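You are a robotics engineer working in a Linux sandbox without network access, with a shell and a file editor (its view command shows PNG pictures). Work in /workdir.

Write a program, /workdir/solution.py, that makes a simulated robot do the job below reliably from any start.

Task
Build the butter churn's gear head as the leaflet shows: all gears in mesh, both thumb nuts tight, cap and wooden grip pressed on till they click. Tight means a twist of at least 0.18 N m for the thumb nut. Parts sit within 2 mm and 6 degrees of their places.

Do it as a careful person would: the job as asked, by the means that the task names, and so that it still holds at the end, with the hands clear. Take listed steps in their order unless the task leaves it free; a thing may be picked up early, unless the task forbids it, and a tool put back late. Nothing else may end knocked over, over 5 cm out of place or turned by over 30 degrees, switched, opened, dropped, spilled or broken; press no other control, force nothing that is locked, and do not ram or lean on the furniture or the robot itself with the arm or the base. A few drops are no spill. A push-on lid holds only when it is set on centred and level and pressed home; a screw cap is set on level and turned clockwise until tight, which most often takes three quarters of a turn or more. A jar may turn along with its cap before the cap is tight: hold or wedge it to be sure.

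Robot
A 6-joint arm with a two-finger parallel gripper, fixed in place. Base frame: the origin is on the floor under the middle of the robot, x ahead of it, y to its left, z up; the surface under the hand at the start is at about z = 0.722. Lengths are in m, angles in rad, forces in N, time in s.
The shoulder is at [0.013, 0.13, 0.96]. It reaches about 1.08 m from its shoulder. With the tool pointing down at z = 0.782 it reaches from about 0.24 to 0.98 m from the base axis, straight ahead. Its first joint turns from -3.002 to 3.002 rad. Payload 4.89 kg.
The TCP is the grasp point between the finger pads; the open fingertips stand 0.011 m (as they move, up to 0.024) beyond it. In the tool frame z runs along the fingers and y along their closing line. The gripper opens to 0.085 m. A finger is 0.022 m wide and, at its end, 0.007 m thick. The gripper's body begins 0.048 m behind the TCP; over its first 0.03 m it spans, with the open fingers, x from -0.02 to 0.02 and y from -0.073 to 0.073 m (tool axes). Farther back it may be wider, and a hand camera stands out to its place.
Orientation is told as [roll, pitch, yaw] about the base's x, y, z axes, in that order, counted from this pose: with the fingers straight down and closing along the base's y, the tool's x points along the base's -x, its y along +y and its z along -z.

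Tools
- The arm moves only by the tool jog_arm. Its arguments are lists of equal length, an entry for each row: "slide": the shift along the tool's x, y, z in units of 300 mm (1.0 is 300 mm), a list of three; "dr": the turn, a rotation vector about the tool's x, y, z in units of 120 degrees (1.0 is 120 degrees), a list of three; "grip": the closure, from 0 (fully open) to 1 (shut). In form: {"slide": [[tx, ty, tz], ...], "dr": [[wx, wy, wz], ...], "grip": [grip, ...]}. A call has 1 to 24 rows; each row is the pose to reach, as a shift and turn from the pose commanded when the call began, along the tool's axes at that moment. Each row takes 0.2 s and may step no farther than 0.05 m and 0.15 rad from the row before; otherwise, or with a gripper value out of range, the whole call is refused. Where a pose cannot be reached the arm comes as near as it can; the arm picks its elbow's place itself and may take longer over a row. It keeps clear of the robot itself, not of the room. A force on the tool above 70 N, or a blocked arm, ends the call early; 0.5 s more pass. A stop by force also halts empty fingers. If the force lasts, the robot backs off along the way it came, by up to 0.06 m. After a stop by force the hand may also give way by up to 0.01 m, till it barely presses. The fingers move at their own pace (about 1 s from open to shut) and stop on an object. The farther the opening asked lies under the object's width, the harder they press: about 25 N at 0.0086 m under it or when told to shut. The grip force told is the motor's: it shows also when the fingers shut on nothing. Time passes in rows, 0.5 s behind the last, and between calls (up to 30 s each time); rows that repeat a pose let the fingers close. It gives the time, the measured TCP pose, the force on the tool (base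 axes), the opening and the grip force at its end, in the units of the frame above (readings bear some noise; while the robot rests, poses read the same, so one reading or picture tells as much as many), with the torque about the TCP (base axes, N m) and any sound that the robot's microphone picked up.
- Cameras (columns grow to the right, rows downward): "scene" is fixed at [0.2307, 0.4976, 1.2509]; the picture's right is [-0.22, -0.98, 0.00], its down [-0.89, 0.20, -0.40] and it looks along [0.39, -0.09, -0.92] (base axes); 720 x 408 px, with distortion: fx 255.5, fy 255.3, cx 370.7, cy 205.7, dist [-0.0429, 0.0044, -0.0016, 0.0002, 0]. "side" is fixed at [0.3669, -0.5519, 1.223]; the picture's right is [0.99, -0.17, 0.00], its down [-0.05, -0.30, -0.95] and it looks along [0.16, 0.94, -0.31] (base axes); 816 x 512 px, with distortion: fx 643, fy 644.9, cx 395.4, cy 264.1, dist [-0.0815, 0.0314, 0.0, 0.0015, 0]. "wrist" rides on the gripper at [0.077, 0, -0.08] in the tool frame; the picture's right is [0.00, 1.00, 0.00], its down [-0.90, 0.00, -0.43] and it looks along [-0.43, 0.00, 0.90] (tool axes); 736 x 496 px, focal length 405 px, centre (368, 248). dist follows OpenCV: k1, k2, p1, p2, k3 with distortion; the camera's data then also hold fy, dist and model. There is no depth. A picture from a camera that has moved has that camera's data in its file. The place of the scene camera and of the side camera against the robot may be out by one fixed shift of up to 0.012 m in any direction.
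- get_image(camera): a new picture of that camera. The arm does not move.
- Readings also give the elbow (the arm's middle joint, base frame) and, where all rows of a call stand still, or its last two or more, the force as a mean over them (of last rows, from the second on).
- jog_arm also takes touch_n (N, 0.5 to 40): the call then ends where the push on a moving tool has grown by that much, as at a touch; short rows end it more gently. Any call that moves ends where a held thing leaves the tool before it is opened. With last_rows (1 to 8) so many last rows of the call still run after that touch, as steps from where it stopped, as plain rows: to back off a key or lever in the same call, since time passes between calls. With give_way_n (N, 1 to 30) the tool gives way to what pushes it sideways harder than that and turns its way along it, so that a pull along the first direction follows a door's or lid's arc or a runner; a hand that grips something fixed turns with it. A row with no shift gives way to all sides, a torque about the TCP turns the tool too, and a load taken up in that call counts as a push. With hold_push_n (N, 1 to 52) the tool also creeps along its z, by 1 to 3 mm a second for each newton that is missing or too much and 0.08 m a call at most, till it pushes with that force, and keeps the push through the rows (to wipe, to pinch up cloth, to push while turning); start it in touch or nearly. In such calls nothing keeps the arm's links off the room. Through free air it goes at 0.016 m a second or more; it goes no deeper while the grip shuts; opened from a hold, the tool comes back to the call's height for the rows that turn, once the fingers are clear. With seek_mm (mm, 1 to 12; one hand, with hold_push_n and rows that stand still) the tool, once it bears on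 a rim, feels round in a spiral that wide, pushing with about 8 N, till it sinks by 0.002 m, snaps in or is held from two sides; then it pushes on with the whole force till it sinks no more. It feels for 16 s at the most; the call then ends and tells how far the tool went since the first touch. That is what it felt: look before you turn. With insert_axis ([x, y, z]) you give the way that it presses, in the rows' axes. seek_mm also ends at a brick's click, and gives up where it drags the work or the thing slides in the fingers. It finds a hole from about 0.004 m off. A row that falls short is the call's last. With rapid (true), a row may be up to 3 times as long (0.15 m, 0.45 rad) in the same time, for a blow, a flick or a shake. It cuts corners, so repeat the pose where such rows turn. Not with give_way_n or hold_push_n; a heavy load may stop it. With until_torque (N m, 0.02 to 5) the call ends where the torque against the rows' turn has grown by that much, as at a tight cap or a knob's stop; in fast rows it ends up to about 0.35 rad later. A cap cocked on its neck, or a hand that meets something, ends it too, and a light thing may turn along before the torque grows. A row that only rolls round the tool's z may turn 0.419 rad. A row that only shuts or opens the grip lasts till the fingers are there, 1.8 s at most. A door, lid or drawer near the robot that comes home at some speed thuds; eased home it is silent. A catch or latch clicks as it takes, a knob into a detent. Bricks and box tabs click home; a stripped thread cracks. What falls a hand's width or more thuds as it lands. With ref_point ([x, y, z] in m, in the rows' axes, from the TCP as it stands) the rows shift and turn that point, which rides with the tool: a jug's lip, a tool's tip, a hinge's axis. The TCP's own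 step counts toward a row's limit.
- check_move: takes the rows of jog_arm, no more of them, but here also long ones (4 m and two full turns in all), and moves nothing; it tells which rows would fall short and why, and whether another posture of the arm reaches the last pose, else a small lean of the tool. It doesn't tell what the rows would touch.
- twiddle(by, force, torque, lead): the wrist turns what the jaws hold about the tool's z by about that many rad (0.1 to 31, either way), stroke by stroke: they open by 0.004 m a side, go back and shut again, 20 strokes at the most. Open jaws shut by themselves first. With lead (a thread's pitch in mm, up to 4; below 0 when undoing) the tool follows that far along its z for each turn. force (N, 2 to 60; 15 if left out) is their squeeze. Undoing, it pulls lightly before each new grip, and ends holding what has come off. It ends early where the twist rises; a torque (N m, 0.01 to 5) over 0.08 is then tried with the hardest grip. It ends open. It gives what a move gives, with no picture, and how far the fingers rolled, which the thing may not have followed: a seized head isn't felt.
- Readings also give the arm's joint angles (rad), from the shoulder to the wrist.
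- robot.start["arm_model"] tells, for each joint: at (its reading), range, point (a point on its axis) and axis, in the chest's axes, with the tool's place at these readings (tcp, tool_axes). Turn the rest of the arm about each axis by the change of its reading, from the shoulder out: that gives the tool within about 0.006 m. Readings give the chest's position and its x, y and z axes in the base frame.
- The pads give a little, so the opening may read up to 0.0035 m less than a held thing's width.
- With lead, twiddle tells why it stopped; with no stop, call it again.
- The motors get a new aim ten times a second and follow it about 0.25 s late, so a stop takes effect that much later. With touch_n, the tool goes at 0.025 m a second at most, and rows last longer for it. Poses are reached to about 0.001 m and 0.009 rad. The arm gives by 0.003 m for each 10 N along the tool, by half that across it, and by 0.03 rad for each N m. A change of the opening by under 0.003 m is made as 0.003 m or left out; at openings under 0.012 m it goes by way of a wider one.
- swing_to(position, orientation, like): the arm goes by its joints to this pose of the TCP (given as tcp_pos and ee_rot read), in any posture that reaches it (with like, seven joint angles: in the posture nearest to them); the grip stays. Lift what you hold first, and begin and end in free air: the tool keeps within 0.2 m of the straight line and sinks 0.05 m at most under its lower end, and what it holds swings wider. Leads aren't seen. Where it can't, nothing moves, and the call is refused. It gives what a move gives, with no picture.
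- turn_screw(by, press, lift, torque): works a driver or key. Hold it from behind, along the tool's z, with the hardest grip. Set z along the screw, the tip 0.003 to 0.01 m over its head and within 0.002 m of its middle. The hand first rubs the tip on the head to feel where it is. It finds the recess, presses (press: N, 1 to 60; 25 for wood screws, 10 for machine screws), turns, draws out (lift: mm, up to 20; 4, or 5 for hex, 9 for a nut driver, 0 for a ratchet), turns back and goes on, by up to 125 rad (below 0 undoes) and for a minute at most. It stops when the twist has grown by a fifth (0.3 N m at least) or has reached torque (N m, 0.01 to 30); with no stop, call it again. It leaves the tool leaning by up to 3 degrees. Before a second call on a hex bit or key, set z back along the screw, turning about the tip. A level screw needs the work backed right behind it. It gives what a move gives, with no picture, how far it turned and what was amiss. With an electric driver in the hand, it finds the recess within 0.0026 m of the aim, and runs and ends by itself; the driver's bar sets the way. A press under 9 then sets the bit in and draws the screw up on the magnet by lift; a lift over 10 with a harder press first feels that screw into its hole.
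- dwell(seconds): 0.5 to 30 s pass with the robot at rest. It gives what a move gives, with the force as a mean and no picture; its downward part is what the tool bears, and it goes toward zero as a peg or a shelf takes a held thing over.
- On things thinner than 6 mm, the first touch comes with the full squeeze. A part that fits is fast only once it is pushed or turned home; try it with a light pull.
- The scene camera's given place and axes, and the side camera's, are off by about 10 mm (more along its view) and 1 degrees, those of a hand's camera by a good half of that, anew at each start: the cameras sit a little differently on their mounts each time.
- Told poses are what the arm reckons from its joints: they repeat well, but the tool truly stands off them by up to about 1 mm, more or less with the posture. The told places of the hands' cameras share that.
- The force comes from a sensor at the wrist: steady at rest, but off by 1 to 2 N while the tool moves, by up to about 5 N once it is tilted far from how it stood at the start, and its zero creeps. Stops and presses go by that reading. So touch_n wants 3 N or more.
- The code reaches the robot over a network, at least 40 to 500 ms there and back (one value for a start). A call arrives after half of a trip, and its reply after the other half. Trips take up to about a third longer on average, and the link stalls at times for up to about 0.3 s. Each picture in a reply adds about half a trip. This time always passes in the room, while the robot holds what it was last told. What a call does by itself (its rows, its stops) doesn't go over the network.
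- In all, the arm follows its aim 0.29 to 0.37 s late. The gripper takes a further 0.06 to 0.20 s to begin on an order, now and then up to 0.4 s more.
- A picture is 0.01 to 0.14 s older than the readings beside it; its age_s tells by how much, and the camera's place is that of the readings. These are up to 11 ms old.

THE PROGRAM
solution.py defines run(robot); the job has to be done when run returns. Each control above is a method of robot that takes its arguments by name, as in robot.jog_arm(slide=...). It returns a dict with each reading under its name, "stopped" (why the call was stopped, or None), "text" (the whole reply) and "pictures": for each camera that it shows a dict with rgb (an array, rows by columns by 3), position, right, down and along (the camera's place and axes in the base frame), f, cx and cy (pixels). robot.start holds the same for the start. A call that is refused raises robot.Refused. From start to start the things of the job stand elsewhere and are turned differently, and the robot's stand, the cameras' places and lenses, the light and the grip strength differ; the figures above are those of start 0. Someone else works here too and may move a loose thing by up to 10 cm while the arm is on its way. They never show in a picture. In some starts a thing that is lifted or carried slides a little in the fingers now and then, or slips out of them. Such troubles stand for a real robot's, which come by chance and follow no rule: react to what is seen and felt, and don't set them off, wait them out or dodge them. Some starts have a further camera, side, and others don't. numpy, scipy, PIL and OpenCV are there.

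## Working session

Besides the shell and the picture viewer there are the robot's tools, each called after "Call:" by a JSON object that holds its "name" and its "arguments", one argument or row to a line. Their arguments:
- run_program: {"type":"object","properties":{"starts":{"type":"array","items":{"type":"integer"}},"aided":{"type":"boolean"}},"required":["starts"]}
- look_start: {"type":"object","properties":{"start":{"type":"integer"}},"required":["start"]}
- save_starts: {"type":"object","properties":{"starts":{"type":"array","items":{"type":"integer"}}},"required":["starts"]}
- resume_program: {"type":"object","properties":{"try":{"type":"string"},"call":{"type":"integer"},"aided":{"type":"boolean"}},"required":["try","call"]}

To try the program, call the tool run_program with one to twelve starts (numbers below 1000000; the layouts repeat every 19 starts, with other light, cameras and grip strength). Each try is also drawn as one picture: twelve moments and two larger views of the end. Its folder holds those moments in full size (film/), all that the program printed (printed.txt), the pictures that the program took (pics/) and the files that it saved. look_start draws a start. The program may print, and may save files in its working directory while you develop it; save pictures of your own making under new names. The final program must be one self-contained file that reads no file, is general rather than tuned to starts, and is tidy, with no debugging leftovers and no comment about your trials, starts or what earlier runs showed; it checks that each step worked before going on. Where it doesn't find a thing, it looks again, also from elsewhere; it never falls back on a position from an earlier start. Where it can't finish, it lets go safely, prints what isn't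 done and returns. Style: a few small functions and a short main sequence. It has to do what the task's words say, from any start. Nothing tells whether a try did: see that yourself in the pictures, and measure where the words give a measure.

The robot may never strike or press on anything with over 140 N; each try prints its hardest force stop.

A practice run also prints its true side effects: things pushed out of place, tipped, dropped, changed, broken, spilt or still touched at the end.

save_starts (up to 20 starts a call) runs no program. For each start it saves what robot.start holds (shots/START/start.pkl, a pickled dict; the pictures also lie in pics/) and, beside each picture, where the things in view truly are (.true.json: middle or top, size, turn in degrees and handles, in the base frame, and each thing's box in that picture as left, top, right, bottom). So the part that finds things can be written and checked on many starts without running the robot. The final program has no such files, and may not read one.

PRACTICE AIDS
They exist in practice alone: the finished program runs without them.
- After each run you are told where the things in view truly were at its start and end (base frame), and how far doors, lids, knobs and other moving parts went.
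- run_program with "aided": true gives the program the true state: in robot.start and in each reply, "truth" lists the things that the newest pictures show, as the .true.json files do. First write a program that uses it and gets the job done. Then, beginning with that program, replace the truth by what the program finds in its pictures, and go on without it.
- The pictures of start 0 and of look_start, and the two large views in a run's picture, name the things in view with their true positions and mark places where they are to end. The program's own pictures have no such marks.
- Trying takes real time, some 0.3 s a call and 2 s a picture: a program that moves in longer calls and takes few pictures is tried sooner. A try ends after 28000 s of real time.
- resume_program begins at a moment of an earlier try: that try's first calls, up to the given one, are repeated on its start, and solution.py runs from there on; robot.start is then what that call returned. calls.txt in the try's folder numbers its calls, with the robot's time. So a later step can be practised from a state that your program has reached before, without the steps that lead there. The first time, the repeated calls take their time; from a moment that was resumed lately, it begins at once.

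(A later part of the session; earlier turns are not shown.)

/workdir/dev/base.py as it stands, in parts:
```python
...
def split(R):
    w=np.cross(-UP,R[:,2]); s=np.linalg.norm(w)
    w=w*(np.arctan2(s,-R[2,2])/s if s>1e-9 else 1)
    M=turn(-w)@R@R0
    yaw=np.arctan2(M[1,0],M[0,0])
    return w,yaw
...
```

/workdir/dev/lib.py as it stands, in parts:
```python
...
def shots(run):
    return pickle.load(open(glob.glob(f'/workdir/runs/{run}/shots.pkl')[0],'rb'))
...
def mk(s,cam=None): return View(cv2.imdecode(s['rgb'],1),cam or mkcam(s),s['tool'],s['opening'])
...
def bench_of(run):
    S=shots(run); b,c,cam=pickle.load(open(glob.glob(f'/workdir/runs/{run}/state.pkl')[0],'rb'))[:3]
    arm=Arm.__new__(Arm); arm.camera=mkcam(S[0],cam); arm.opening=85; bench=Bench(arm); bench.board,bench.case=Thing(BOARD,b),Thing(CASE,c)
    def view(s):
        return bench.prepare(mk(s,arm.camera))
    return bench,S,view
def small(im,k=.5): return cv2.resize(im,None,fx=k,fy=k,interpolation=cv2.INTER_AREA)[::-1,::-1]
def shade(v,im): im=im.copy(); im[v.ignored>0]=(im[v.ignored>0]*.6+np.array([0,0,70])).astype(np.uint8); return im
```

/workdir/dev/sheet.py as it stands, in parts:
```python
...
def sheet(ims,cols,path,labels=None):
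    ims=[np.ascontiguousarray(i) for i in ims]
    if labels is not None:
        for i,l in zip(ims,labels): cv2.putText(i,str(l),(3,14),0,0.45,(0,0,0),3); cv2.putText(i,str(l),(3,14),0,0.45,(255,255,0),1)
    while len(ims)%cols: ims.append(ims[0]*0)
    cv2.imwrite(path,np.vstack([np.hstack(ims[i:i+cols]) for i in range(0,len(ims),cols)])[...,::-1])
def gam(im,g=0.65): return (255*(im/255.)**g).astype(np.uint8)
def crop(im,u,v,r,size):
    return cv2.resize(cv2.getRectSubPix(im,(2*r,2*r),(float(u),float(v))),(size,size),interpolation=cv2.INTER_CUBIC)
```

```bash
cd /workdir && cat src/e_bench.py src/f_parts.py
```

```text
# ---------------------------------------------------------------- the bench

class Bench:
    """What is known of the board, the case and the loose parts, and safe ways of moving among them."""

    def __init__(self, arm):
        self.arm, self.board, self.case, self.parts, self.held = arm, None, None, [], None
        self.grey = np.full(3, 128.0)

    @property
    def leaflet(self):
        return Thing(LEAFLET, self.board.pose @ LEAFLET_ON_BOARD)

    def floor(self, points):
        """The height of the table, the board or the case under each point."""
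        height = np.full(points.shape[:-1], TABLE)
        for thing in filter(None, (self.board, self.case)):
            local = apply(inv(thing.pose), points)
            for middle, half in thing.kind.shape.boxes:
                over = (abs(local[..., :2] - middle[:2]) < half[:2]).all(-1)
                height = np.maximum(height, over * (points[..., 2] - local[..., 2] + middle[2] + half[2]))
        return height

    def settle(self, thing):
        """Lowers or lifts the thing till it rests on the floor."""
        skin = apply(thing.pose, thing.kind.shape.skin)
        thing.pose = frame(Z * (self.floor(skin) - skin[:, 2]).max()) @ thing.pose
        return thing

    def obstacles(self, without=None):
        """Points all over everything that the hand must keep clear of."""
        board = self.board.kind.shape
        things = [thing for thing in (self.leaflet, self.case, *self.parts) if thing and thing is not without]
        return np.vstack([apply(self.board.pose, np.vstack([board.points, board.skin[board.skin[:, 2] > 9]])),
                          *(apply(thing.pose, thing.kind.shape.skin) for thing in things)])

    def clearance(self, tool, hand, obstacles):
        """How far the hand and the wrist stay from the obstacles and the floor."""
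        local, joints = apply(inv(tool), obstacles), posture(tool)[2]
        near = local[(local[:, 2] < 50) & (abs(local[:, :2]) < 130).all(1)]
        corners = apply(tool, hand.corners)
        return min(hand.distance(near).min(initial=25), (corners[:, 2] - self.floor(corners)).min(),
                   min(joints[:, 2].min() - TABLE - 20, cdist(joints, obstacles).min()) - 62)

    def room(self, tool, obstacles):
        """The clearance of the hand as it is now, with what it holds; below zero out of reach."""
        if not reachable(tool):
            return -1e3
        room = self.clearance(tool, hand_shape(round(self.arm.opening)), obstacles)
        if self.held:
            pose, shape = self.held.pose_at(tool), self.held.kind.shape
            room = min(room, shape.distance(apply(inv(pose), obstacles)).min())
        return room

    def travel(self, goal):
        """Goes to the goal by the lowest way that is clear."""
        start, obstacles = self.arm.aim, self.obstacles()
        margin = min(14, self.room(start, obstacles) - 1, self.room(goal, obstacles) - 1)
        low = max(start[2, 3], goal[2, 3])
        for height in np.arange(low, max(low, 1080) + 1, 25):
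            stops = [start, raised(start, height), raised(goal, height), goal]
            path = sum((self.arm.path(a, b, 20) for a, b in zip(stops, stops[1:])), [])
            if all(self.room(pose, obstacles) >= margin for pose in path):
                if not self.arm.move(*stops[1:]):
                    raise Trouble(f"the arm stopped on its way ({self.arm.reply['stopped'] or 'out of reach'})")
                return
        raise Trouble("there is no clear way")

    def prepare(self, view):
        """Hides the leaflet's drawings from searches and takes the board's colour as the view's grey."""
        pixels = view.ignore(self.leaflet).project(apply(self.board.pose, grid(span(460, 8), span(250, 8), [9])))[None]
        colours = view.sample(view.rgb, pixels)[view.sample(view.ignored, pixels) == 0]
        if len(colours) > 40:
            self.grey = np.median(colours[np.ptp(colours, axis=1) < 0.35 * colours.max(1) + 1], axis=0)
        view.grey = self.grey
        return view

    def look(self):
        return self.prepare(self.arm.look())

    def look_at(self, target, distance, yaw=0.0, pitch=0.0):
        """Looks at the target from about that distance; at yaw zero the camera is on the robot's side."""
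        heading, obstacles = heading_of(target), self.obstacles()
        options = grid(span(1.5, 0.3), span(0.6, 0.15), np.arange(0, 200, 40))
        for more_yaw, more_pitch, farther in sorted(options, key=lambda option: abs(option) @ (1, 2.1, 0.01)):
            tool = self.arm.viewpoint(target, heading + yaw + more_yaw, pitch + more_pitch, distance + farther)
            if self.room(tool, obstacles) > 20 and tool[2, 3] > TABLE + 70:
                self.travel(tool)
                return self.look()
        raise Trouble("there is no place to look from")


def raised(tool, height):
    """The tool's pose lifted to that height, and drawn in as far as the arm's reach demands."""
    tool = frame(Z * (height - tool[2, 3])) @ tool
    while posture(tool)[0] > FULL_STRETCH and np.hypot(*tool[:2, 3]) > 400:
        tool = frame(-5 * unit(tool[:3, 3] * (1, 1, 0))) @ tool
    return tool


def overlook(arm, heading):
    arm.move(raised(arm.aim, 1130), spin(np.clip(heading, -1.8, 1.8)) @ frame((540, 0, 1130), tool_axes(0, -0.15)))
    return arm.look()


def find_grey(views):
    points = level_grid((0, 0), 1500, 6, TABLE + 5)
    plan = top_view(views, [np.clip((0.55 - view.warmth()) / 0.3, -0.5, 0.5) for view in views], points)
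    return next(rectangles(plan, points, (470, 260)))


def find_board(bench):
    """Looks round from high up for the grey board on the wooden table."""
    start, views = heading_of(bench.arm.pose[:3, 3]), []
    bench.arm.set_opening(WIDE_OPEN)
    for change in (0, -0.8, 0.8, -1.6, 1.6):
        views.append(overlook(bench.arm, start + change))
        fit, pose = find_grey(views)
        if fit > 0.15:
            views += [overlook(bench.arm, heading_of(pose[:3, 3]) + side) for side in (0.4, 0, -0.4)]
            fit, pose = find_grey(views)
        print('board',fit,pose[:3,3])
        if fit > 0.42:
            bench.board = Thing(BOARD, frame(-5 * Z) @ pose @ spin(np.pi * (pose[:2, 1] @ pose[:2, 3] < 0)))
            refine([bench.board], views, [LEVEL * 8], (8, 5, 3, 2))
            return [bench.prepare(view) for view in views]
    raise Trouble("the work board is not in sight")


def find_blue(views, centre, reach, step):
    """The case's pose from its blue plate alone; its two ends are not told apart."""
    points = level_grid(centre, reach, step, TABLE + 9 + PLATE)
    plan = top_view(views, [np.clip((-0.1 - view.warmth()) / 0.2, 0, 1) for view in views], points)
    fit, pose = next(rectangles(plan, points, (125, 52)))
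    print('blue',fit,pose[:3,3])
    if fit < 0.25:
        raise Trouble("the case is not in sight")
    return frame(-PLATE * Z) @ pose


def match_each(case, views, turns):
    """Copies of the case, each matched to one view alone, and their mean support."""
    copies = [Thing(case.kind, case.pose) for _ in views]
    scores = [slide(copy, [view], grid(span(12, 0.75), span(12, 0.75), [0]), turns) for copy, view in zip(copies, views)]
    for copy, view in zip(copies, views):
        refine([copy], [view], [[2, 2, 2, 0.02, 0.02, 0.02]], (2, 1.5))
    return np.mean(scores), copies


def reconcile(case, copies, pads, views):
    """Moves the case and the camera so that they agree with what each single view showed."""
    camera, marks = views[0].camera, np.array([(x, 0, z) for x, top in PIN_TOPS.items() for z in (PLATE, top)])
    camera_pose, case_pose, pad_marks = camera.pose, case.pose, pads.kind.shape.points[::8]

    def pixels(poses, pad_pose):
        return np.vstack([views[0].project(apply(views[0].tool @ pad_pose, pad_marks)),
                          *(view.project(apply(pose, marks)) for pose, view in zip(poses, views))])

    def misfit(step):
        camera.pose, case.pose = nudge(camera_pose, step[:6]), nudge(case_pose, step[6:])
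        return np.r_[(pixels([case.pose] * len(views), np.eye(4)) - seen).ravel(), 30 * step[3:6]]

    seen = pixels([copy.pose for copy in copies], pads.pose)
    misfit(least_squares(misfit, np.zeros(12), loss="soft_l1", x_scale=[1, 1, 1, 0.01, 0.01, 0.01] * 2).x)
    pads.pose = np.eye(4)


def calibrate(case, views):
    """Finds the camera's true place on the hand, and the case, from the finger pads and the case's pins."""
    camera, pads = views[0].camera, Thing(Kind("pads", pad_shape(views[0].opening)), np.eye(4), True)
    sight = unit(11 * X + 5 * Z - camera.pose[:3, 3])
    slide(pads, views[::2], grid(span(14, 0.6), span(14, 0.6), span(18, 3)) @ [Y, np.cross(Y, sight), sight])
    refine([pads], views, [[3] * 3 + [1e-4] * 3])
    camera.pose, pads.pose = inv(pads.pose) @ camera.pose, np.eye(4)
    plate, turns = find_blue(views, case.middle, 180, 2), [spin(yaw) for yaw in span(0.03, 0.015)]
    ends = [match_each(Thing(CASE, plate @ spin(end)), views, turns) for end in (0, np.pi)]
    print('ends',[e[0] for e in ends])
    copies = max(ends, key=lambda end: end[0])[1]
    case.pose = copies[0].pose
    reconcile(case, copies, pads, views)
    refine([case, pads], views, [[5, 5, 5, 0.02, 0.02, 0.03], [0.4] * 3 + [0.002] * 3], (3, 2, 2, 1.5, 1.5),
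           camera_doubt=[6, 6, 6, 0.01, 0.01, 0.01])
    print('cal',np.array([support(case,[v])[0] for v in views]),support(pads,views),between(camera.told,camera.pose)*[1,1,1,57,57,57],'case',case.middle,case.pose[:3,2])
    return np.median([support(case, [view]) for view in views])


def find_case(bench, views):
    """Finds the case and walks round it, till the camera is calibrated on it."""
    stations = np.array([(-2.0, 0.2, 240, 30), (-1.1, -0.25, 300, -30), (-0.2, 0.25, 220, 0),
                         (0.7, -0.3, 300, 40), (1.6, 0.1, 250, -40), (2.3, 0.25, 330, 0)])
    for change in (0, 0.4, -0.4):
        bench.case = Thing(CASE, find_blue(views, bench.board.middle, 600, 4))
        bench.arm.set_opening(60)
        close = [bench.look_at(apply(bench.case.pose, np.array([x, 0, 45])), distance, yaw + change, pitch)
                 for yaw, pitch, distance, x in stations]
        if calibrate(bench.case, close) > 0.4:
            return
        bench.arm.camera.pose = bench.arm.camera.told
        views = [bench.prepare(overlook(bench.arm, heading_of(bench.board.middle) + side)) for side in (0.3, -0.3)]
    raise Trouble("the case's pins cannot be made out")


def survey(bench):
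    """Pictures of the whole front of the board, where the parts lie."""
    bench.arm.set_opening(WIDE_OPEN)
    spots = [(x, -225, 9) for x in span(400, 200)] + [(-x, -50, 9) for x in span(400, 200)]
    views = [bench.look_at(spot, 310, pitch=-0.1) for spot in apply(bench.board.pose, np.array(spots))]
    slide(bench.board, views, grid(span(16, 1), span(16, 1), [0]), [spin(yaw) for yaw in span(0.02, 0.005)])
    refine([bench.board], views, [LEVEL * 2], (2, 1.5))
    return views
# ---------------------------------------------------------------- finding the parts

def likeness(colours, kind):
    """How well colours suit the kind, from 0 to 1."""
    spread = np.array([0.4, 0.07, 0.07]) + 0.2 * np.linalg.norm(kind.colour[1:]) * np.array([0.8, 1, 1.2])
    return np.exp(-0.5 * (((colours - kind.colour) / spread) ** 2).sum(-1))


def has_colour(part, views):
    samples = [view.sample(view.colours(), view.project(apply(part.pose, part.kind.shape.skin))[None])[0] for view in views]
    return likeness(np.median(np.vstack(samples), axis=0), part.kind) > 0.08


def attitudes(kind, level):
    """The ways that a part may stand, or else lean, lie or stand on its head."""
    if kind.ways == 2:
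        rolls = (0,) if level else (-np.pi / 2, -0.4, 0.4, np.pi / 2, np.pi)
        return [spin(end + yaw) @ spin(roll, X) for end, yaw, roll in grid((0, np.pi), span(0.05, 0.025), rolls)]
    if level:
        return [spin(yaw) for yaw in circle(4 if kind.ways else 1) / 4]
    tilts = [(0.35, 6), (0.75, 10), (1.2, 16), (1.55, 16), (1.9, 16), (2.4, 10), (np.pi, 1)]
    return [spin(yaw) @ spin(tilt, Y) for tilt, count in tilts[:4 if kind in TUBES else None] for yaw in circle(count)]


def polish(bench, part, views):
    """Fits the part's pose in full, and stands it level if it nearly is. Returns the support."""
    refine([part], views, [[3, 3, 3, 0.2, 0.2, 0.2 if part.kind.ways else 1e-4]], (3, 2, 2, 1.5))
    level = bench.settle(Thing(part.kind, part.pose @ frame(axes=turn(swing(Z, part.pose[2, :3])))))
    if part.tilt < 0.15 and abs(level.pose[2, 3] - part.pose[2, 3]) < 4:
        refine([level], views, [[3, 3, 1, 0.005, 0.005, 0.2 if part.kind.ways else 1e-4]], (2, 1.5))
        if support(level, views) > 0.94 * support(part, views):
            part.pose = level.pose
    return support(part, views)[0]


def best_fit(bench, kind, spot, views, level):
    """The best backed pose of such a part near the spot, with its support."""
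    reach = 18 if kind is GRIP else 9
    flat = np.ptp(bench.floor(spot[:3, 3] + grid(span(24, 8), span(24, 8), [0]))) == 0
    shifts = grid(span(reach, 1.5), span(reach, 1.5), [0] if flat else [-8, -4, 0])
    trials = [bench.settle(Thing(kind, spot @ way @ frame(-kind.middle))) for way in attitudes(kind, level)]
    scores = [slide(trial, views, shifts) for trial in trials]
    fits = [(polish(bench, trials[k], views), trials[k]) for k in np.argsort(scores)[-3:]]
    return max(fits, key=lambda fit: fit[0])


def views_of(point, views, count=3):
    """The nearest views that show the point and its surroundings."""
    patch = point + grid((-12, 0, 12), (-12, 0, 12), [0])
    showing = [view for view in views if view.shows(view.project(patch)).mean() > 0.7]
    return sorted(showing, key=lambda view: np.linalg.norm(view.pose[:3, 3] - point))[:count]


def spots(bench, kind, views, points, busy):
    """Places whose colour and size suit the kind, best first."""
    plan = top_view(views, [likeness(view.colours(), kind).astype(np.float32) for view in views], points)
    if kind.ways == 2:
        return rectangles(plan, points, (kind.size[0] / 2, kind.width / 2 + 2 * (kind is CRANK)))
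    plan *= busy + (0 if kind is PINION else 0.15)
    return rectangles(plan, points, np.full(2, 0.42 * kind.size[0]), [0])


def search(bench, kind, count, views, points, busy):
    """Up to that many parts of the kind that the views show."""
    found = []
    for _, (contrast, spot) in zip(range(count + 3), spots(bench, kind, views, points, busy)):
        near = views_of(spot[:3, 3], views)
        if sum(score > SURE for score, _ in found) >= count or contrast < 0.01:
            break
        if near:
            score, part = best_fit(bench, kind, spot, near, True)
            if score < SURE or np.ptp(bench.floor(apply(part.pose, kind.shape.skin))) > 0 and kind.ways != 2:
                score, part = max((score, part), best_fit(bench, kind, spot, near, False), key=lambda fit: fit[0] - 0.01 * fit[1].tilt)
            if DEBUG is not None: DEBUG.append((kind.name,contrast,spot[:3,3],score,part,has_colour(part,near)))
            if score > LIKELY and has_colour(part, near):
                found.append((score, part))
    parts = []
    for _, part in sorted(found, key=lambda fit: -fit[0]):
        if not any(overlap(part, other) for other in parts + bench.parts):
            parts.append(part)
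    return parts[:count]


def overlap(part, other):
    return other.kind.shape.distance(apply(inv(other.pose), part.middle[None])).min() < 3


def scan(bench, views, wanted, centre, reach):
    """Adds the wanted parts that the views show within reach of the centre."""
    points = level_grid(centre, reach, 2, TABLE + 20)
    busy = top_view(views, [view.busyness() for view in views], points)
    for kind in dict.fromkeys(wanted):
        for part in search(bench, kind, wanted.count(kind), views, points, busy):
            bench.parts.append(part)
            for view in views:
                view.ignore(part)


SURE, LIKELY = 0.5, 0.3
DEBUG=None
```

```bash
cd /workdir && cat dev/hooks.py dev/lib.py dev/c2.py dev/c3.py dev/m5.py dev/m0.py py build; ls pics | head -50; ls runs
```

```text
# ======== dev hooks
import pickle as _pk, time as _time
np.set_printoptions(precision=2,suppress=True,linewidth=200)
SHOTS=[]; STATE={}
_look=Arm.look
def _look2(self):
    reply=self.robot.get_image(camera="wrist"); STATE['truth']=reply.get('truth'); STATE['calls']=STATE.get('calls',0)+1
    v=View(reply["pictures"]["wrist"]["rgb"], self.camera, self.pose, self.opening)
    SHOTS.append(dict(rgb=cv2.imencode('.png',v.rgb)[1],tool=v.tool,opening=v.opening,cam=self.camera.pose.copy(),told=self.camera.told,truth=reply.get('truth'),t=self.reply['time'],tag=STATE.get('tag')))
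    return v
Arm.look=_look2
def save_shots(): _pk.dump(SHOTS,open('shots.pkl','wb'))
def tell(arm,label):
    r=arm.reply; print('%6.1f'%r['time'],label,'p',arm.pose[:3,3],'F',arm.force,'M',np.array(r['moment']),'w %.1f'%arm.opening,'g',r['grasp_force'],'|',(r['stopped'] or '')[:60],{k:v for k,v in r.items() if k not in ('stopped','text','time','tcp_pos','ee_rot','ft_force','moment','gripper_width','grasp_force','joint angles','elbow',"joints allow a turn about the tool's z of",'pictures','truth','chest position','chest axes') and not k.startswith('stopped in')} or '')
KINDS={k.name:k for k in (CASE,BUSH,COLLAR,PILLAR,PINION,DOUBLE,DRIVE,BRIDGE,NUT,CRANK,CAP,GRIP)}
def true_things(start):
    import glob,json
    th={}
    for f in glob.glob(f'/workdir/shots/{start%19}/pics/*.true.json'):
        for t in json.load(open(f))['things']: th[(t['name'],tuple(t['centre']))]=t
    return [from_truth(th[k]) for k in sorted(th)]
def from_truth(t):
    k=KINDS[t['name']]; R=turn(Z*np.radians(t['yaw']))
    if t['tilt']>3: R=(R@turn(-Y*np.radians(t['tilt'])) if t['tilt']>60 else turn(unit(np.array([1.,-1,0]))*np.radians(t['tilt']))@R)
    mid=(k.shape.skin.min(0)+k.shape.skin.max(0))/2
    return Thing(k,frame(1000*np.array(t['centre'])-R@mid,R))
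"""all src + hooks as a module"""
import glob
exec(compile(''.join(open(f).read() for f in sorted(glob.glob('/workdir/src/[a-z]_*.py')))+open('/workdir/dev/hooks.py').read(),'/workdir/lib_all.py','exec'))
open('/workdir/lib_all.py','w').write(''.join(open(f).read() for f in sorted(glob.glob('/workdir/src/[a-z]_*.py')))+open('/workdir/dev/hooks.py').read())
from sheet import *
def draw(view,things,im=None,k=1,col=(0,255,0),others=()):
    im=cv2.resize(gam(view.rgb,.8),None,fx=k,fy=k,interpolation=cv2.INTER_CUBIC) if im is None else im
    for t in things:
        for p in view.edges(t,others)[1]:
            u,v=np.round((p+.5)*k-.5).astype(int); im[v,u]=col
    return im
import pickle
def shots(run):
    return pickle.load(open(glob.glob(f'/workdir/runs/{run}/shots.pkl')[0],'rb'))
def mkcam(s,pose=None):
    cam=Camera.__new__(Camera); cam.pose,cam.told,cam.focal,cam.centre=s['cam'] if pose is None else pose,s['told'],404.6,np.array([368,248.]); return cam
def mk(s,cam=None): return View(cv2.imdecode(s['rgb'],1),cam or mkcam(s),s['tool'],s['opening'])
class FakeArm: opening=85; 
def bench_of(run):
    S=shots(run); b,c,cam=pickle.load(open(glob.glob(f'/workdir/runs/{run}/state.pkl')[0],'rb'))[:3]
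    arm=Arm.__new__(Arm); arm.camera=mkcam(S[0],cam); arm.opening=85; bench=Bench(arm); bench.board,bench.case=Thing(BOARD,b),Thing(CASE,c)
    def view(s):
        return bench.prepare(mk(s,arm.camera))
    return bench,S,view
def small(im,k=.5): return cv2.resize(im,None,fx=k,fy=k,interpolation=cv2.INTER_AREA)[::-1,::-1]
def shade(v,im): im=im.copy(); im[v.ignored>0]=(im[v.ignored>0]*.6+np.array([0,0,70])).astype(np.uint8); return im
import lib
from lib import *
import os,time,sys
for d in sorted(glob.glob('/workdir/runs/01[5679]*')):
    r=os.path.basename(d)
    if not os.path.exists(d+'/state.pkl') or (sys.argv[1:] and not any(r.endswith(a) for a in sys.argv[1:])): continue
    bench,S,view=bench_of(r); V=[view(s) for s in S if s['tag']=='survey']; lib.DEBUG=[]
    T=list({(t['name'],tuple(np.round(t['centre'],2))):t for s in S for t in s['truth'] if t['name'] in KINDS and t['name']!='gear case'}.values())
    t0=time.time(); scan(bench,V,KIT,apply(bench.board.pose,np.array([0,-110,0.])),560); out=[]; sc=[]
    for t in T:
        c=1000*np.array(t['centre']); m=[p for p in bench.parts if p.kind.name==t['name'] and np.linalg.norm(p.middle-c)<15]
        if not m: out.append('MISS %s t%d %s'%(t['name'],t['tilt'],[('%.2f %.2f'%(x[1],x[3]),x[5]) for x in lib.DEBUG if x[0]==t['name'] and np.linalg.norm(x[2][:2]-c[:2])<30])); continue
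        p=m[0]; e=np.linalg.norm(p.middle-c); tl=np.degrees(p.tilt); tt=t['tilt']
        if p.kind in TUBES: tl,tt=min(tl,180-tl),min(tt,180-tt)
        s=[x[3] for x in lib.DEBUG if x[4] is p][0]; sc.append(s)
        if e>2 or abs(tl-tt)>4 or s<.45: out.append('%s e%.1f t%d/%d s%.2f'%(t['name'],e,tl,tt,s))
    false=[(x[0][:6],round(x[3],2)) for x in lib.DEBUG if x[5] and x[3]>.3 and not any(t['name']==x[0] and np.linalg.norm(x[4].middle-1000*np.array(t['centre']))<15 for t in T)]
    print(r[4:],'%.0fs'%(time.time()-t0),len(bench.parts),'; '.join(out),'FALSE' if false else '',str(false).replace('np.float64','') if false else '',flush=True)
import lib
from lib import *
import sys
r=glob.glob('/workdir/runs/01[5679]*_start'+sys.argv[1])[-1].split('/')[-1]
bench,S,view=bench_of(r); V=[view(s) for s in S if s['tag']=='survey']; lib.DEBUG=[]
scan(bench,V,KIT,apply(bench.board.pose,np.array([0,-110,0.])),560); ims=[]; L=[]
for n,c,spot,s,p,col in lib.DEBUG:
    if sys.argv[2:] and not any(a in n for a in sys.argv[2:]): continue
    v=(views_of(p.middle,V) or V)[0]; rad=max(40,int(p.kind.size.max()*.9)); k=240/(2*rad); u=v.project(p.middle); im=crop(gam(v.rgb,.8),*u,rad,240)
    for q in v.edges(p)[1]:
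        a,b=np.round((q-u)*k+119.5).astype(int)
        if 0<=a<239 and 0<=b<239: im[b:b+2,a:a+2]=(0,255,0) if p in bench.parts else (255,0,255)
    ims.append(im); L.append('%s c%.2f s%.2f t%d %s'%(n[:6],c,s,np.degrees(p.tilt),'' if col else 'X'))
sheet(ims[:30],6,'/workdir/pics/t.png',L)
def run(robot):
    t0=_time.time()
    bench=Bench(Arm(robot))
    try:
        STATE['tag']='over'; views=find_board(bench)
        bench.case=Thing(CASE,find_blue(views,bench.board.middle,600,4))
        STATE['tag']='cal'; calibrate(bench)
        STATE['tag']='survey'; views=survey(bench); print(support(bench.board,views))
        _pk.dump((bench.board.pose,bench.case.pose,bench.arm.camera.pose),open('state.pkl','wb'))
    finally: save_shots(); print('real',_time.time()-t0,'cpu',_time.process_time())

def calibrate(arm,case):
    arm.set_opening(60); views=[]
    c=apply(case.pose,Z*45)
    for yaw,pitch,dist,off in [(-80,12,.24,30),(-25,-15,.30,-30),(30,14,.22,0),(85,-18,.30,40),(140,5,.25,-40),(180,14,.33,0)]:
        p=arm.viewpoint(c,np.radians(yaw),np.radians(pitch),1000*dist); p=p@frame(Y*off)
        if not reachable(p): print('skip',yaw); continue
        arm.move(p); views.append(arm.look())
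    pads=Thing(Kind('pads',pad_shape(arm.opening),0,()),np.eye(4),True)
    cam=arm.camera; sight=unit(np.array([11,0,5])-cam.pose[:3,3])
    q=slide(pads,views[::2],grid(span(13,.5),span(13,.5),span(14,3.5))@np.array([Y,np.cross(Y,sight),sight]))
    refine([pads],views,[[3]*3+[1e-4]*3]); cam.pose=inv(pads.pose)@cam.pose; pads.pose=np.eye(4)
    for v in views: v.cover_hand()
    q2=slide(case,views,grid(span(5,1),span(5,1),span(4,2)),[spin(a)@spin(b,Y) for a in span(.01,.01) for b in span(.02,.02)])
    refine([case,pads],views,[[5,5,5,.02,.02,.03],[.4]*3+[.002]*3],(4,3,3,2,2,1.5,1.5),camera_doubt=[6,6,6,.01,.01,.01])
    print('cal',q,q2,support(case,views),support(pads,views),between(cam.told,cam.pose)*[1,1,1,57,57,57],'pads',between(np.eye(4),pads.pose)*[1,1,1,57,57,57],'case',case.pose[:3,3],case.pose[:3,2])
    return views

def clearance(tool,opening,things):
    hand=hand_shape(opening); P=np.vstack([apply(inv(tool)@t.pose,t.kind.shape.skin) for t in things])
    return hand.distance(P).min()
def up(T,z): return frame(Z*(max(z-T[2,3],0)))@T
def travel(arm,goal,z=900): arm.move(up(arm.aim,z),up(goal,z),goal)
def coax(kind,yaw,x=0): return frame([x,0,kind.band[0]+finger_length(kind.width)],tool_axes(yaw))

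def pick(arm,part,things,x=0,yaws=None):
    k=part.kind; rest=[t for t in things if t is not part]
    yaws=circle(k.ways or 24) if yaws is None else yaws
    def best(): return max(yaws,key=lambda a:min(clearance(part.pose@coax(k,a,x),k.width+12,rest),8)-100*(not reachable(part.pose@coax(k,a,x)))-abs(posture(part.pose@coax(k,a,x))[1]))
    a=best(); G=coax(k,a,x)
    travel(arm,part.pose@G@frame(-Z*(60+k.height-k.band[0]+(60 if k is BRIDGE else 0)))); arm.set_opening(max(k.width+12,45)); v=arm.look(); p0=part.pose.copy()
    q=slide(part,[v],grid(span(6,.5),span(6,.5),[0])); refine([part],[v],[[2,2,.5,.01,.01,.03 if k.ways else 1e-4]])
    print(k.name,'found %.2f %.2f'%(q,support(part,[v])[0]),between(p0,part.pose),'clear %.1f'%clearance(part.pose@G,k.width+12,rest))
    arm.set_opening(k.width+12)
    arm.move(part.pose@G@frame(-Z*15)); arm.move(part.pose@G,step=5,touch_n=6); tell(arm,'down'); print('   err',between(part.pose@G,arm.pose)*[1,1,1,57,57,57])
    arm.set_opening(0); tell(arm,'shut')
    part.pose=inv(arm.pose)@part.pose; part.held=True; part.pose[1,3]=0

def hover(arm,part,case,things,seat,top,yaws):
    k=part.kind
    def tool(a,h=0): return case.pose@seat@frame(Z*h)@spin(a)@inv(part.pose)
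    a=min(yaws,key=lambda a:abs(posture(tool(a))[1])); h=top-seat[2,3]+8
    travel(arm,tool(a,h),max(900,850+k.band[0]+24)); tell(arm,'hover'); v=arm.look()
    p0,c0=part.pose.copy(),case.pose.copy(); placed=[t for t in things if getattr(t,'on',0)]
    refine([part],[v],[[1,1,1,.02,.02,.01]]); refine([case],[v],[[1,1,.5,.002,.002,.005]],(3,2,1.5,1.5),others=[part]+placed)
    print('   inhand',inv(p0)[:3,:3].T@between(p0,part.pose)[:3],57*p0[:3,:3]@between(p0,part.pose)[3:],support(part,[v]),'case',between(c0,case.pose)*[1,1,1,57,57,57],support(case,[v],others=[part]+placed))
    return (lambda h,b=0:tool(a+b,h)),h

def square_yaws(part):
    a=np.arctan2(*(inv(part.pose)[1::-1,0])); return [-a,np.pi-a]

def fit_on(arm,part,case,things,x,z,stop=0.):
    tool,h=hover(arm,part,case,things,frame([x,0,PLATE+z]),PIN_TOPS[x],square_yaws(part))
    arm.move(tool(h-5)); print('   err',between(tool(h-5),arm.pose)*[1,1,1,57,57,57])
    for hh in [h-12,max(h-18,stop),max(stop,10),stop-(0 if stop else 1.5)]:
        if hh>h-12: continue
        ok=arm.move(tool(hh),step=1.5,touch_n=8); tell(arm,'  h %.1f/%.1f'%(between(tool(0),arm.pose)[2]*-1,hh))
        if not ok: break
    if not ok and -between(tool(0),arm.pose)[2]>stop+2 and part.kind in (PINION,DOUBLE,DRIVE):
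        h1=-between(tool(0),arm.pose)[2]
        arm.follow([tool(h1,b) for b in (.05,.1,.15,.2,.25,.2,.1,0)]); tell(arm,'  wiggle')
        arm.move(tool(-1),step=1,touch_n=8); tell(arm,'  h %.1f'%(between(tool(0),arm.pose)[2]*-1))
    arm.set_opening(part.kind.width+10); arm.move(up(arm.aim,880)); tell(arm,'left')
    part.pose,part.held,part.on=tool(0)@part.pose,False,1

def restore(robot,path):
    cam,told,L=_pk.load(open(path,'rb'))
    robot.start=dict(robot.start); pic=robot.get_image(camera='wrist'); 
    if 'tcp_pos' not in robot.start: robot.start=dict(robot.dwell(seconds=.5))
    robot.start['pictures']=pic['pictures']
    arm=Arm(robot); arm.camera.pose,arm.camera.told=cam,told; arm.closure=1-arm.opening/85.3
    things=[]
    for n,p,on in L: t=Thing(KINDS[n],p); t.on=on; things.append(t)
    for u in pic.get('truth') or []:
        if u['name']=='wooden grip': [t for t in things if t.kind is GRIP][0].pose=from_truth(u).pose
    return arm,things
def store(arm,things): _pk.dump((arm.camera.pose,arm.camera.told,[(t.kind.name,t.pose,getattr(t,'on',0)) for t in things]),open('state.pkl','wb'))
#!/bin/bash
export PYTHONPATH=/workdir/dev:$PYTHONPATH OMP_NUM_THREADS=1 OPENBLAS_NUM_THREADS=1
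cd /workdir && exec python "$@"
#!/bin/bash
cd /workdir; cat src/[a-z]_*.py "$@" > solution.py
a.png
all_scene.png
all_side.png
all_wrist.png
b.png
c.png
leaf0.png
leaf1.png
leaf2.png
leaf3.png
leaf4.png
t.png
u.png
002_start1
003_start0
004_start0
005_start0
006_start13
007_start9
008_start0
008_start1
008_start2
008_start3
008_start4
008_start5
008_start6
008_start7
008_start8
008_start9
009_start10
009_start11
009_start12
009_start13
009_start14
009_start15
009_start16
009_start17
009_start18
010_start8
011_start8
012_start8
013_start8
014_start8
015_start19
015_start31
016_start20
016_start21
016_start22
016_start23
016_start24
016_start25
016_start26
016_start27
016_start28
016_start38
017_start29
017_start30
017_start32
017_start33
017_start34
017_start35
017_start36
017_start37
017_start50
018_start23
```

```bash
cd /workdir && cat dev/sheet.py && cat > dev/c4.py <<'E'
import lib
from lib import *
import sys
r=glob.glob('/workdir/runs/01[5679]*_start'+sys.argv[1])[-1].split('/')[-1]
bench,S,view=bench_of(r); V=[view(s) for s in S if s['tag']=='survey']
sheet([small(shade(v,gam(v.rgb,.8)),.62) for v in V],3,'/workdir/pics/t.png')
E
./py dev/c4.py 22
```

```text
import cv2,numpy as np
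def sheet(ims,cols,path,labels=None):
    ims=[np.ascontiguousarray(i) for i in ims]
    if labels is not None:
        for i,l in zip(ims,labels): cv2.putText(i,str(l),(3,14),0,0.45,(0,0,0),3); cv2.putText(i,str(l),(3,14),0,0.45,(255,255,0),1)
    while len(ims)%cols: ims.append(ims[0]*0)
    cv2.imwrite(path,np.vstack([np.hstack(ims[i:i+cols]) for i in range(0,len(ims),cols)])[...,::-1])
def gam(im,g=0.65): return (255*(im/255.)**g).astype(np.uint8)
def crop(im,u,v,r,size):
    return cv2.resize(cv2.getRectSubPix(im,(2*r,2*r),(float(u),float(v))),(size,size),interpolation=cv2.INTER_CUBIC)
```

View /workdir/pics/t.png

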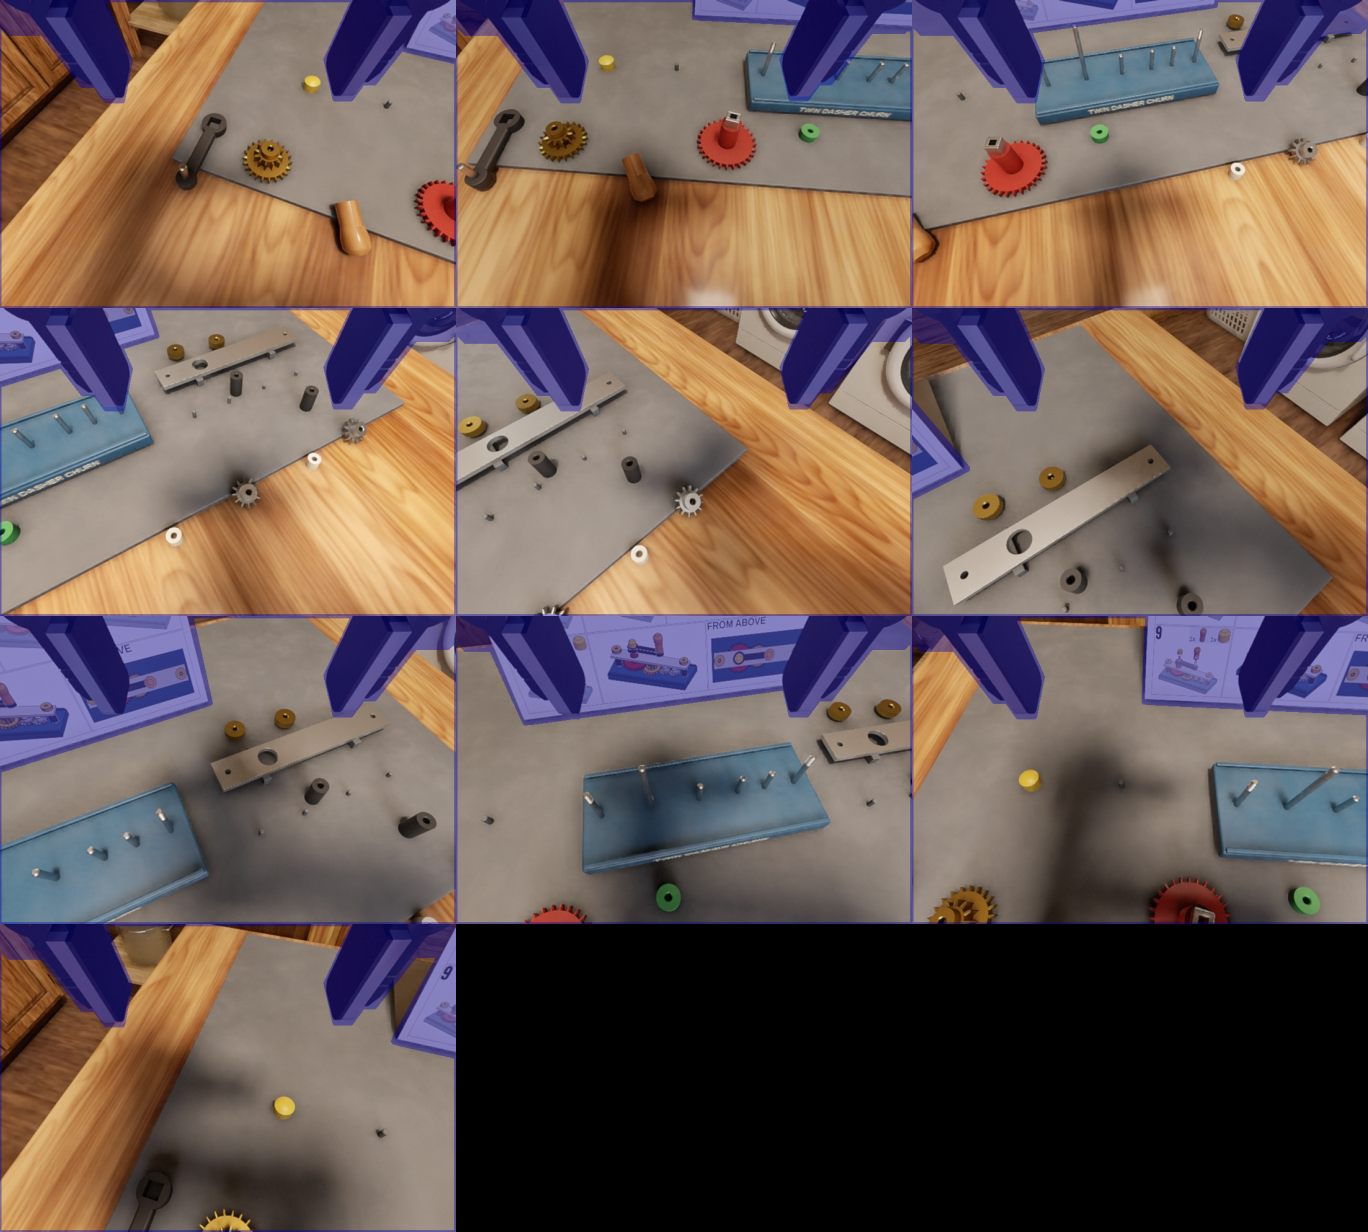

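```bash
cd /workdir && cat > dev/g1.py <<'E'
import lib
from lib import *
S=shots('011_start8'); print(len(S))
ims=[small(gam(mk(s).rgb,.8),.4) for s in S]
sheet(ims,5,'/workdir/pics/t.png',range(len(S)))
E
./py dev/g1.py
```

```text
25
```

View /workdir/pics/t.png

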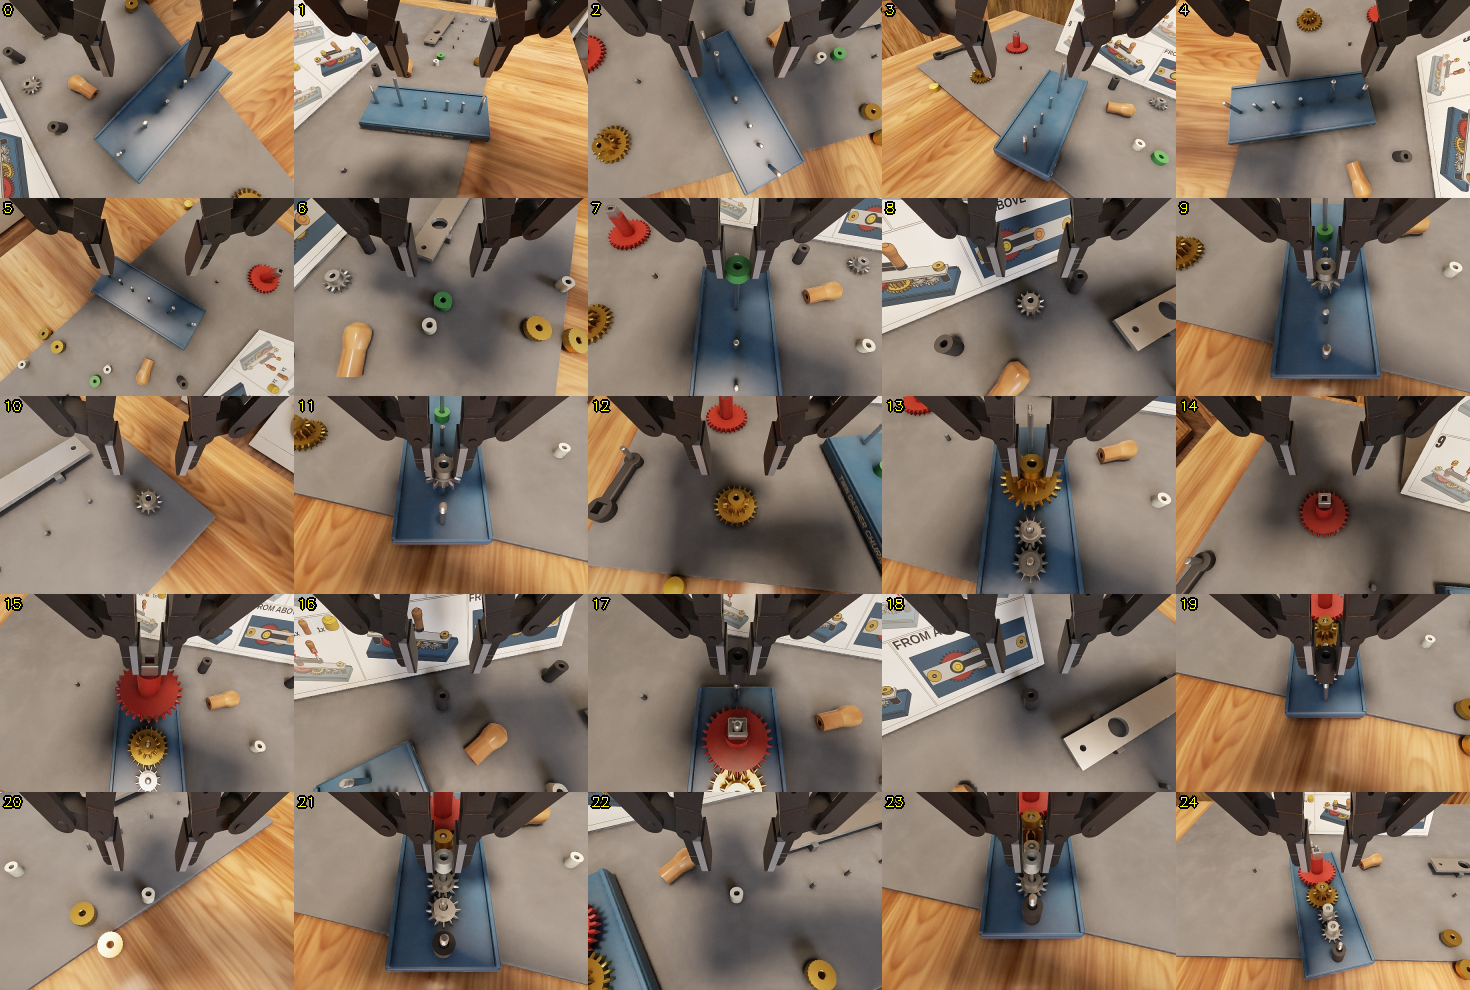

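```bash
cd /workdir && cat > dev/g1.py <<'E'
import lib
from lib import *
S=shots('011_start8')
ims=[crop(gam(mk(S[i]).rgb,.7),u,v,r,460) for i,u,v,r in [(8,370,262,50),(11,372,190,65),(12,368,275,70),(13,372,225,90),(14,370,290,75),(15,370,245,100)]]
sheet(ims,3,'/workdir/pics/t.png')
E
./py dev/g1.py
```

```text
(no output)
```

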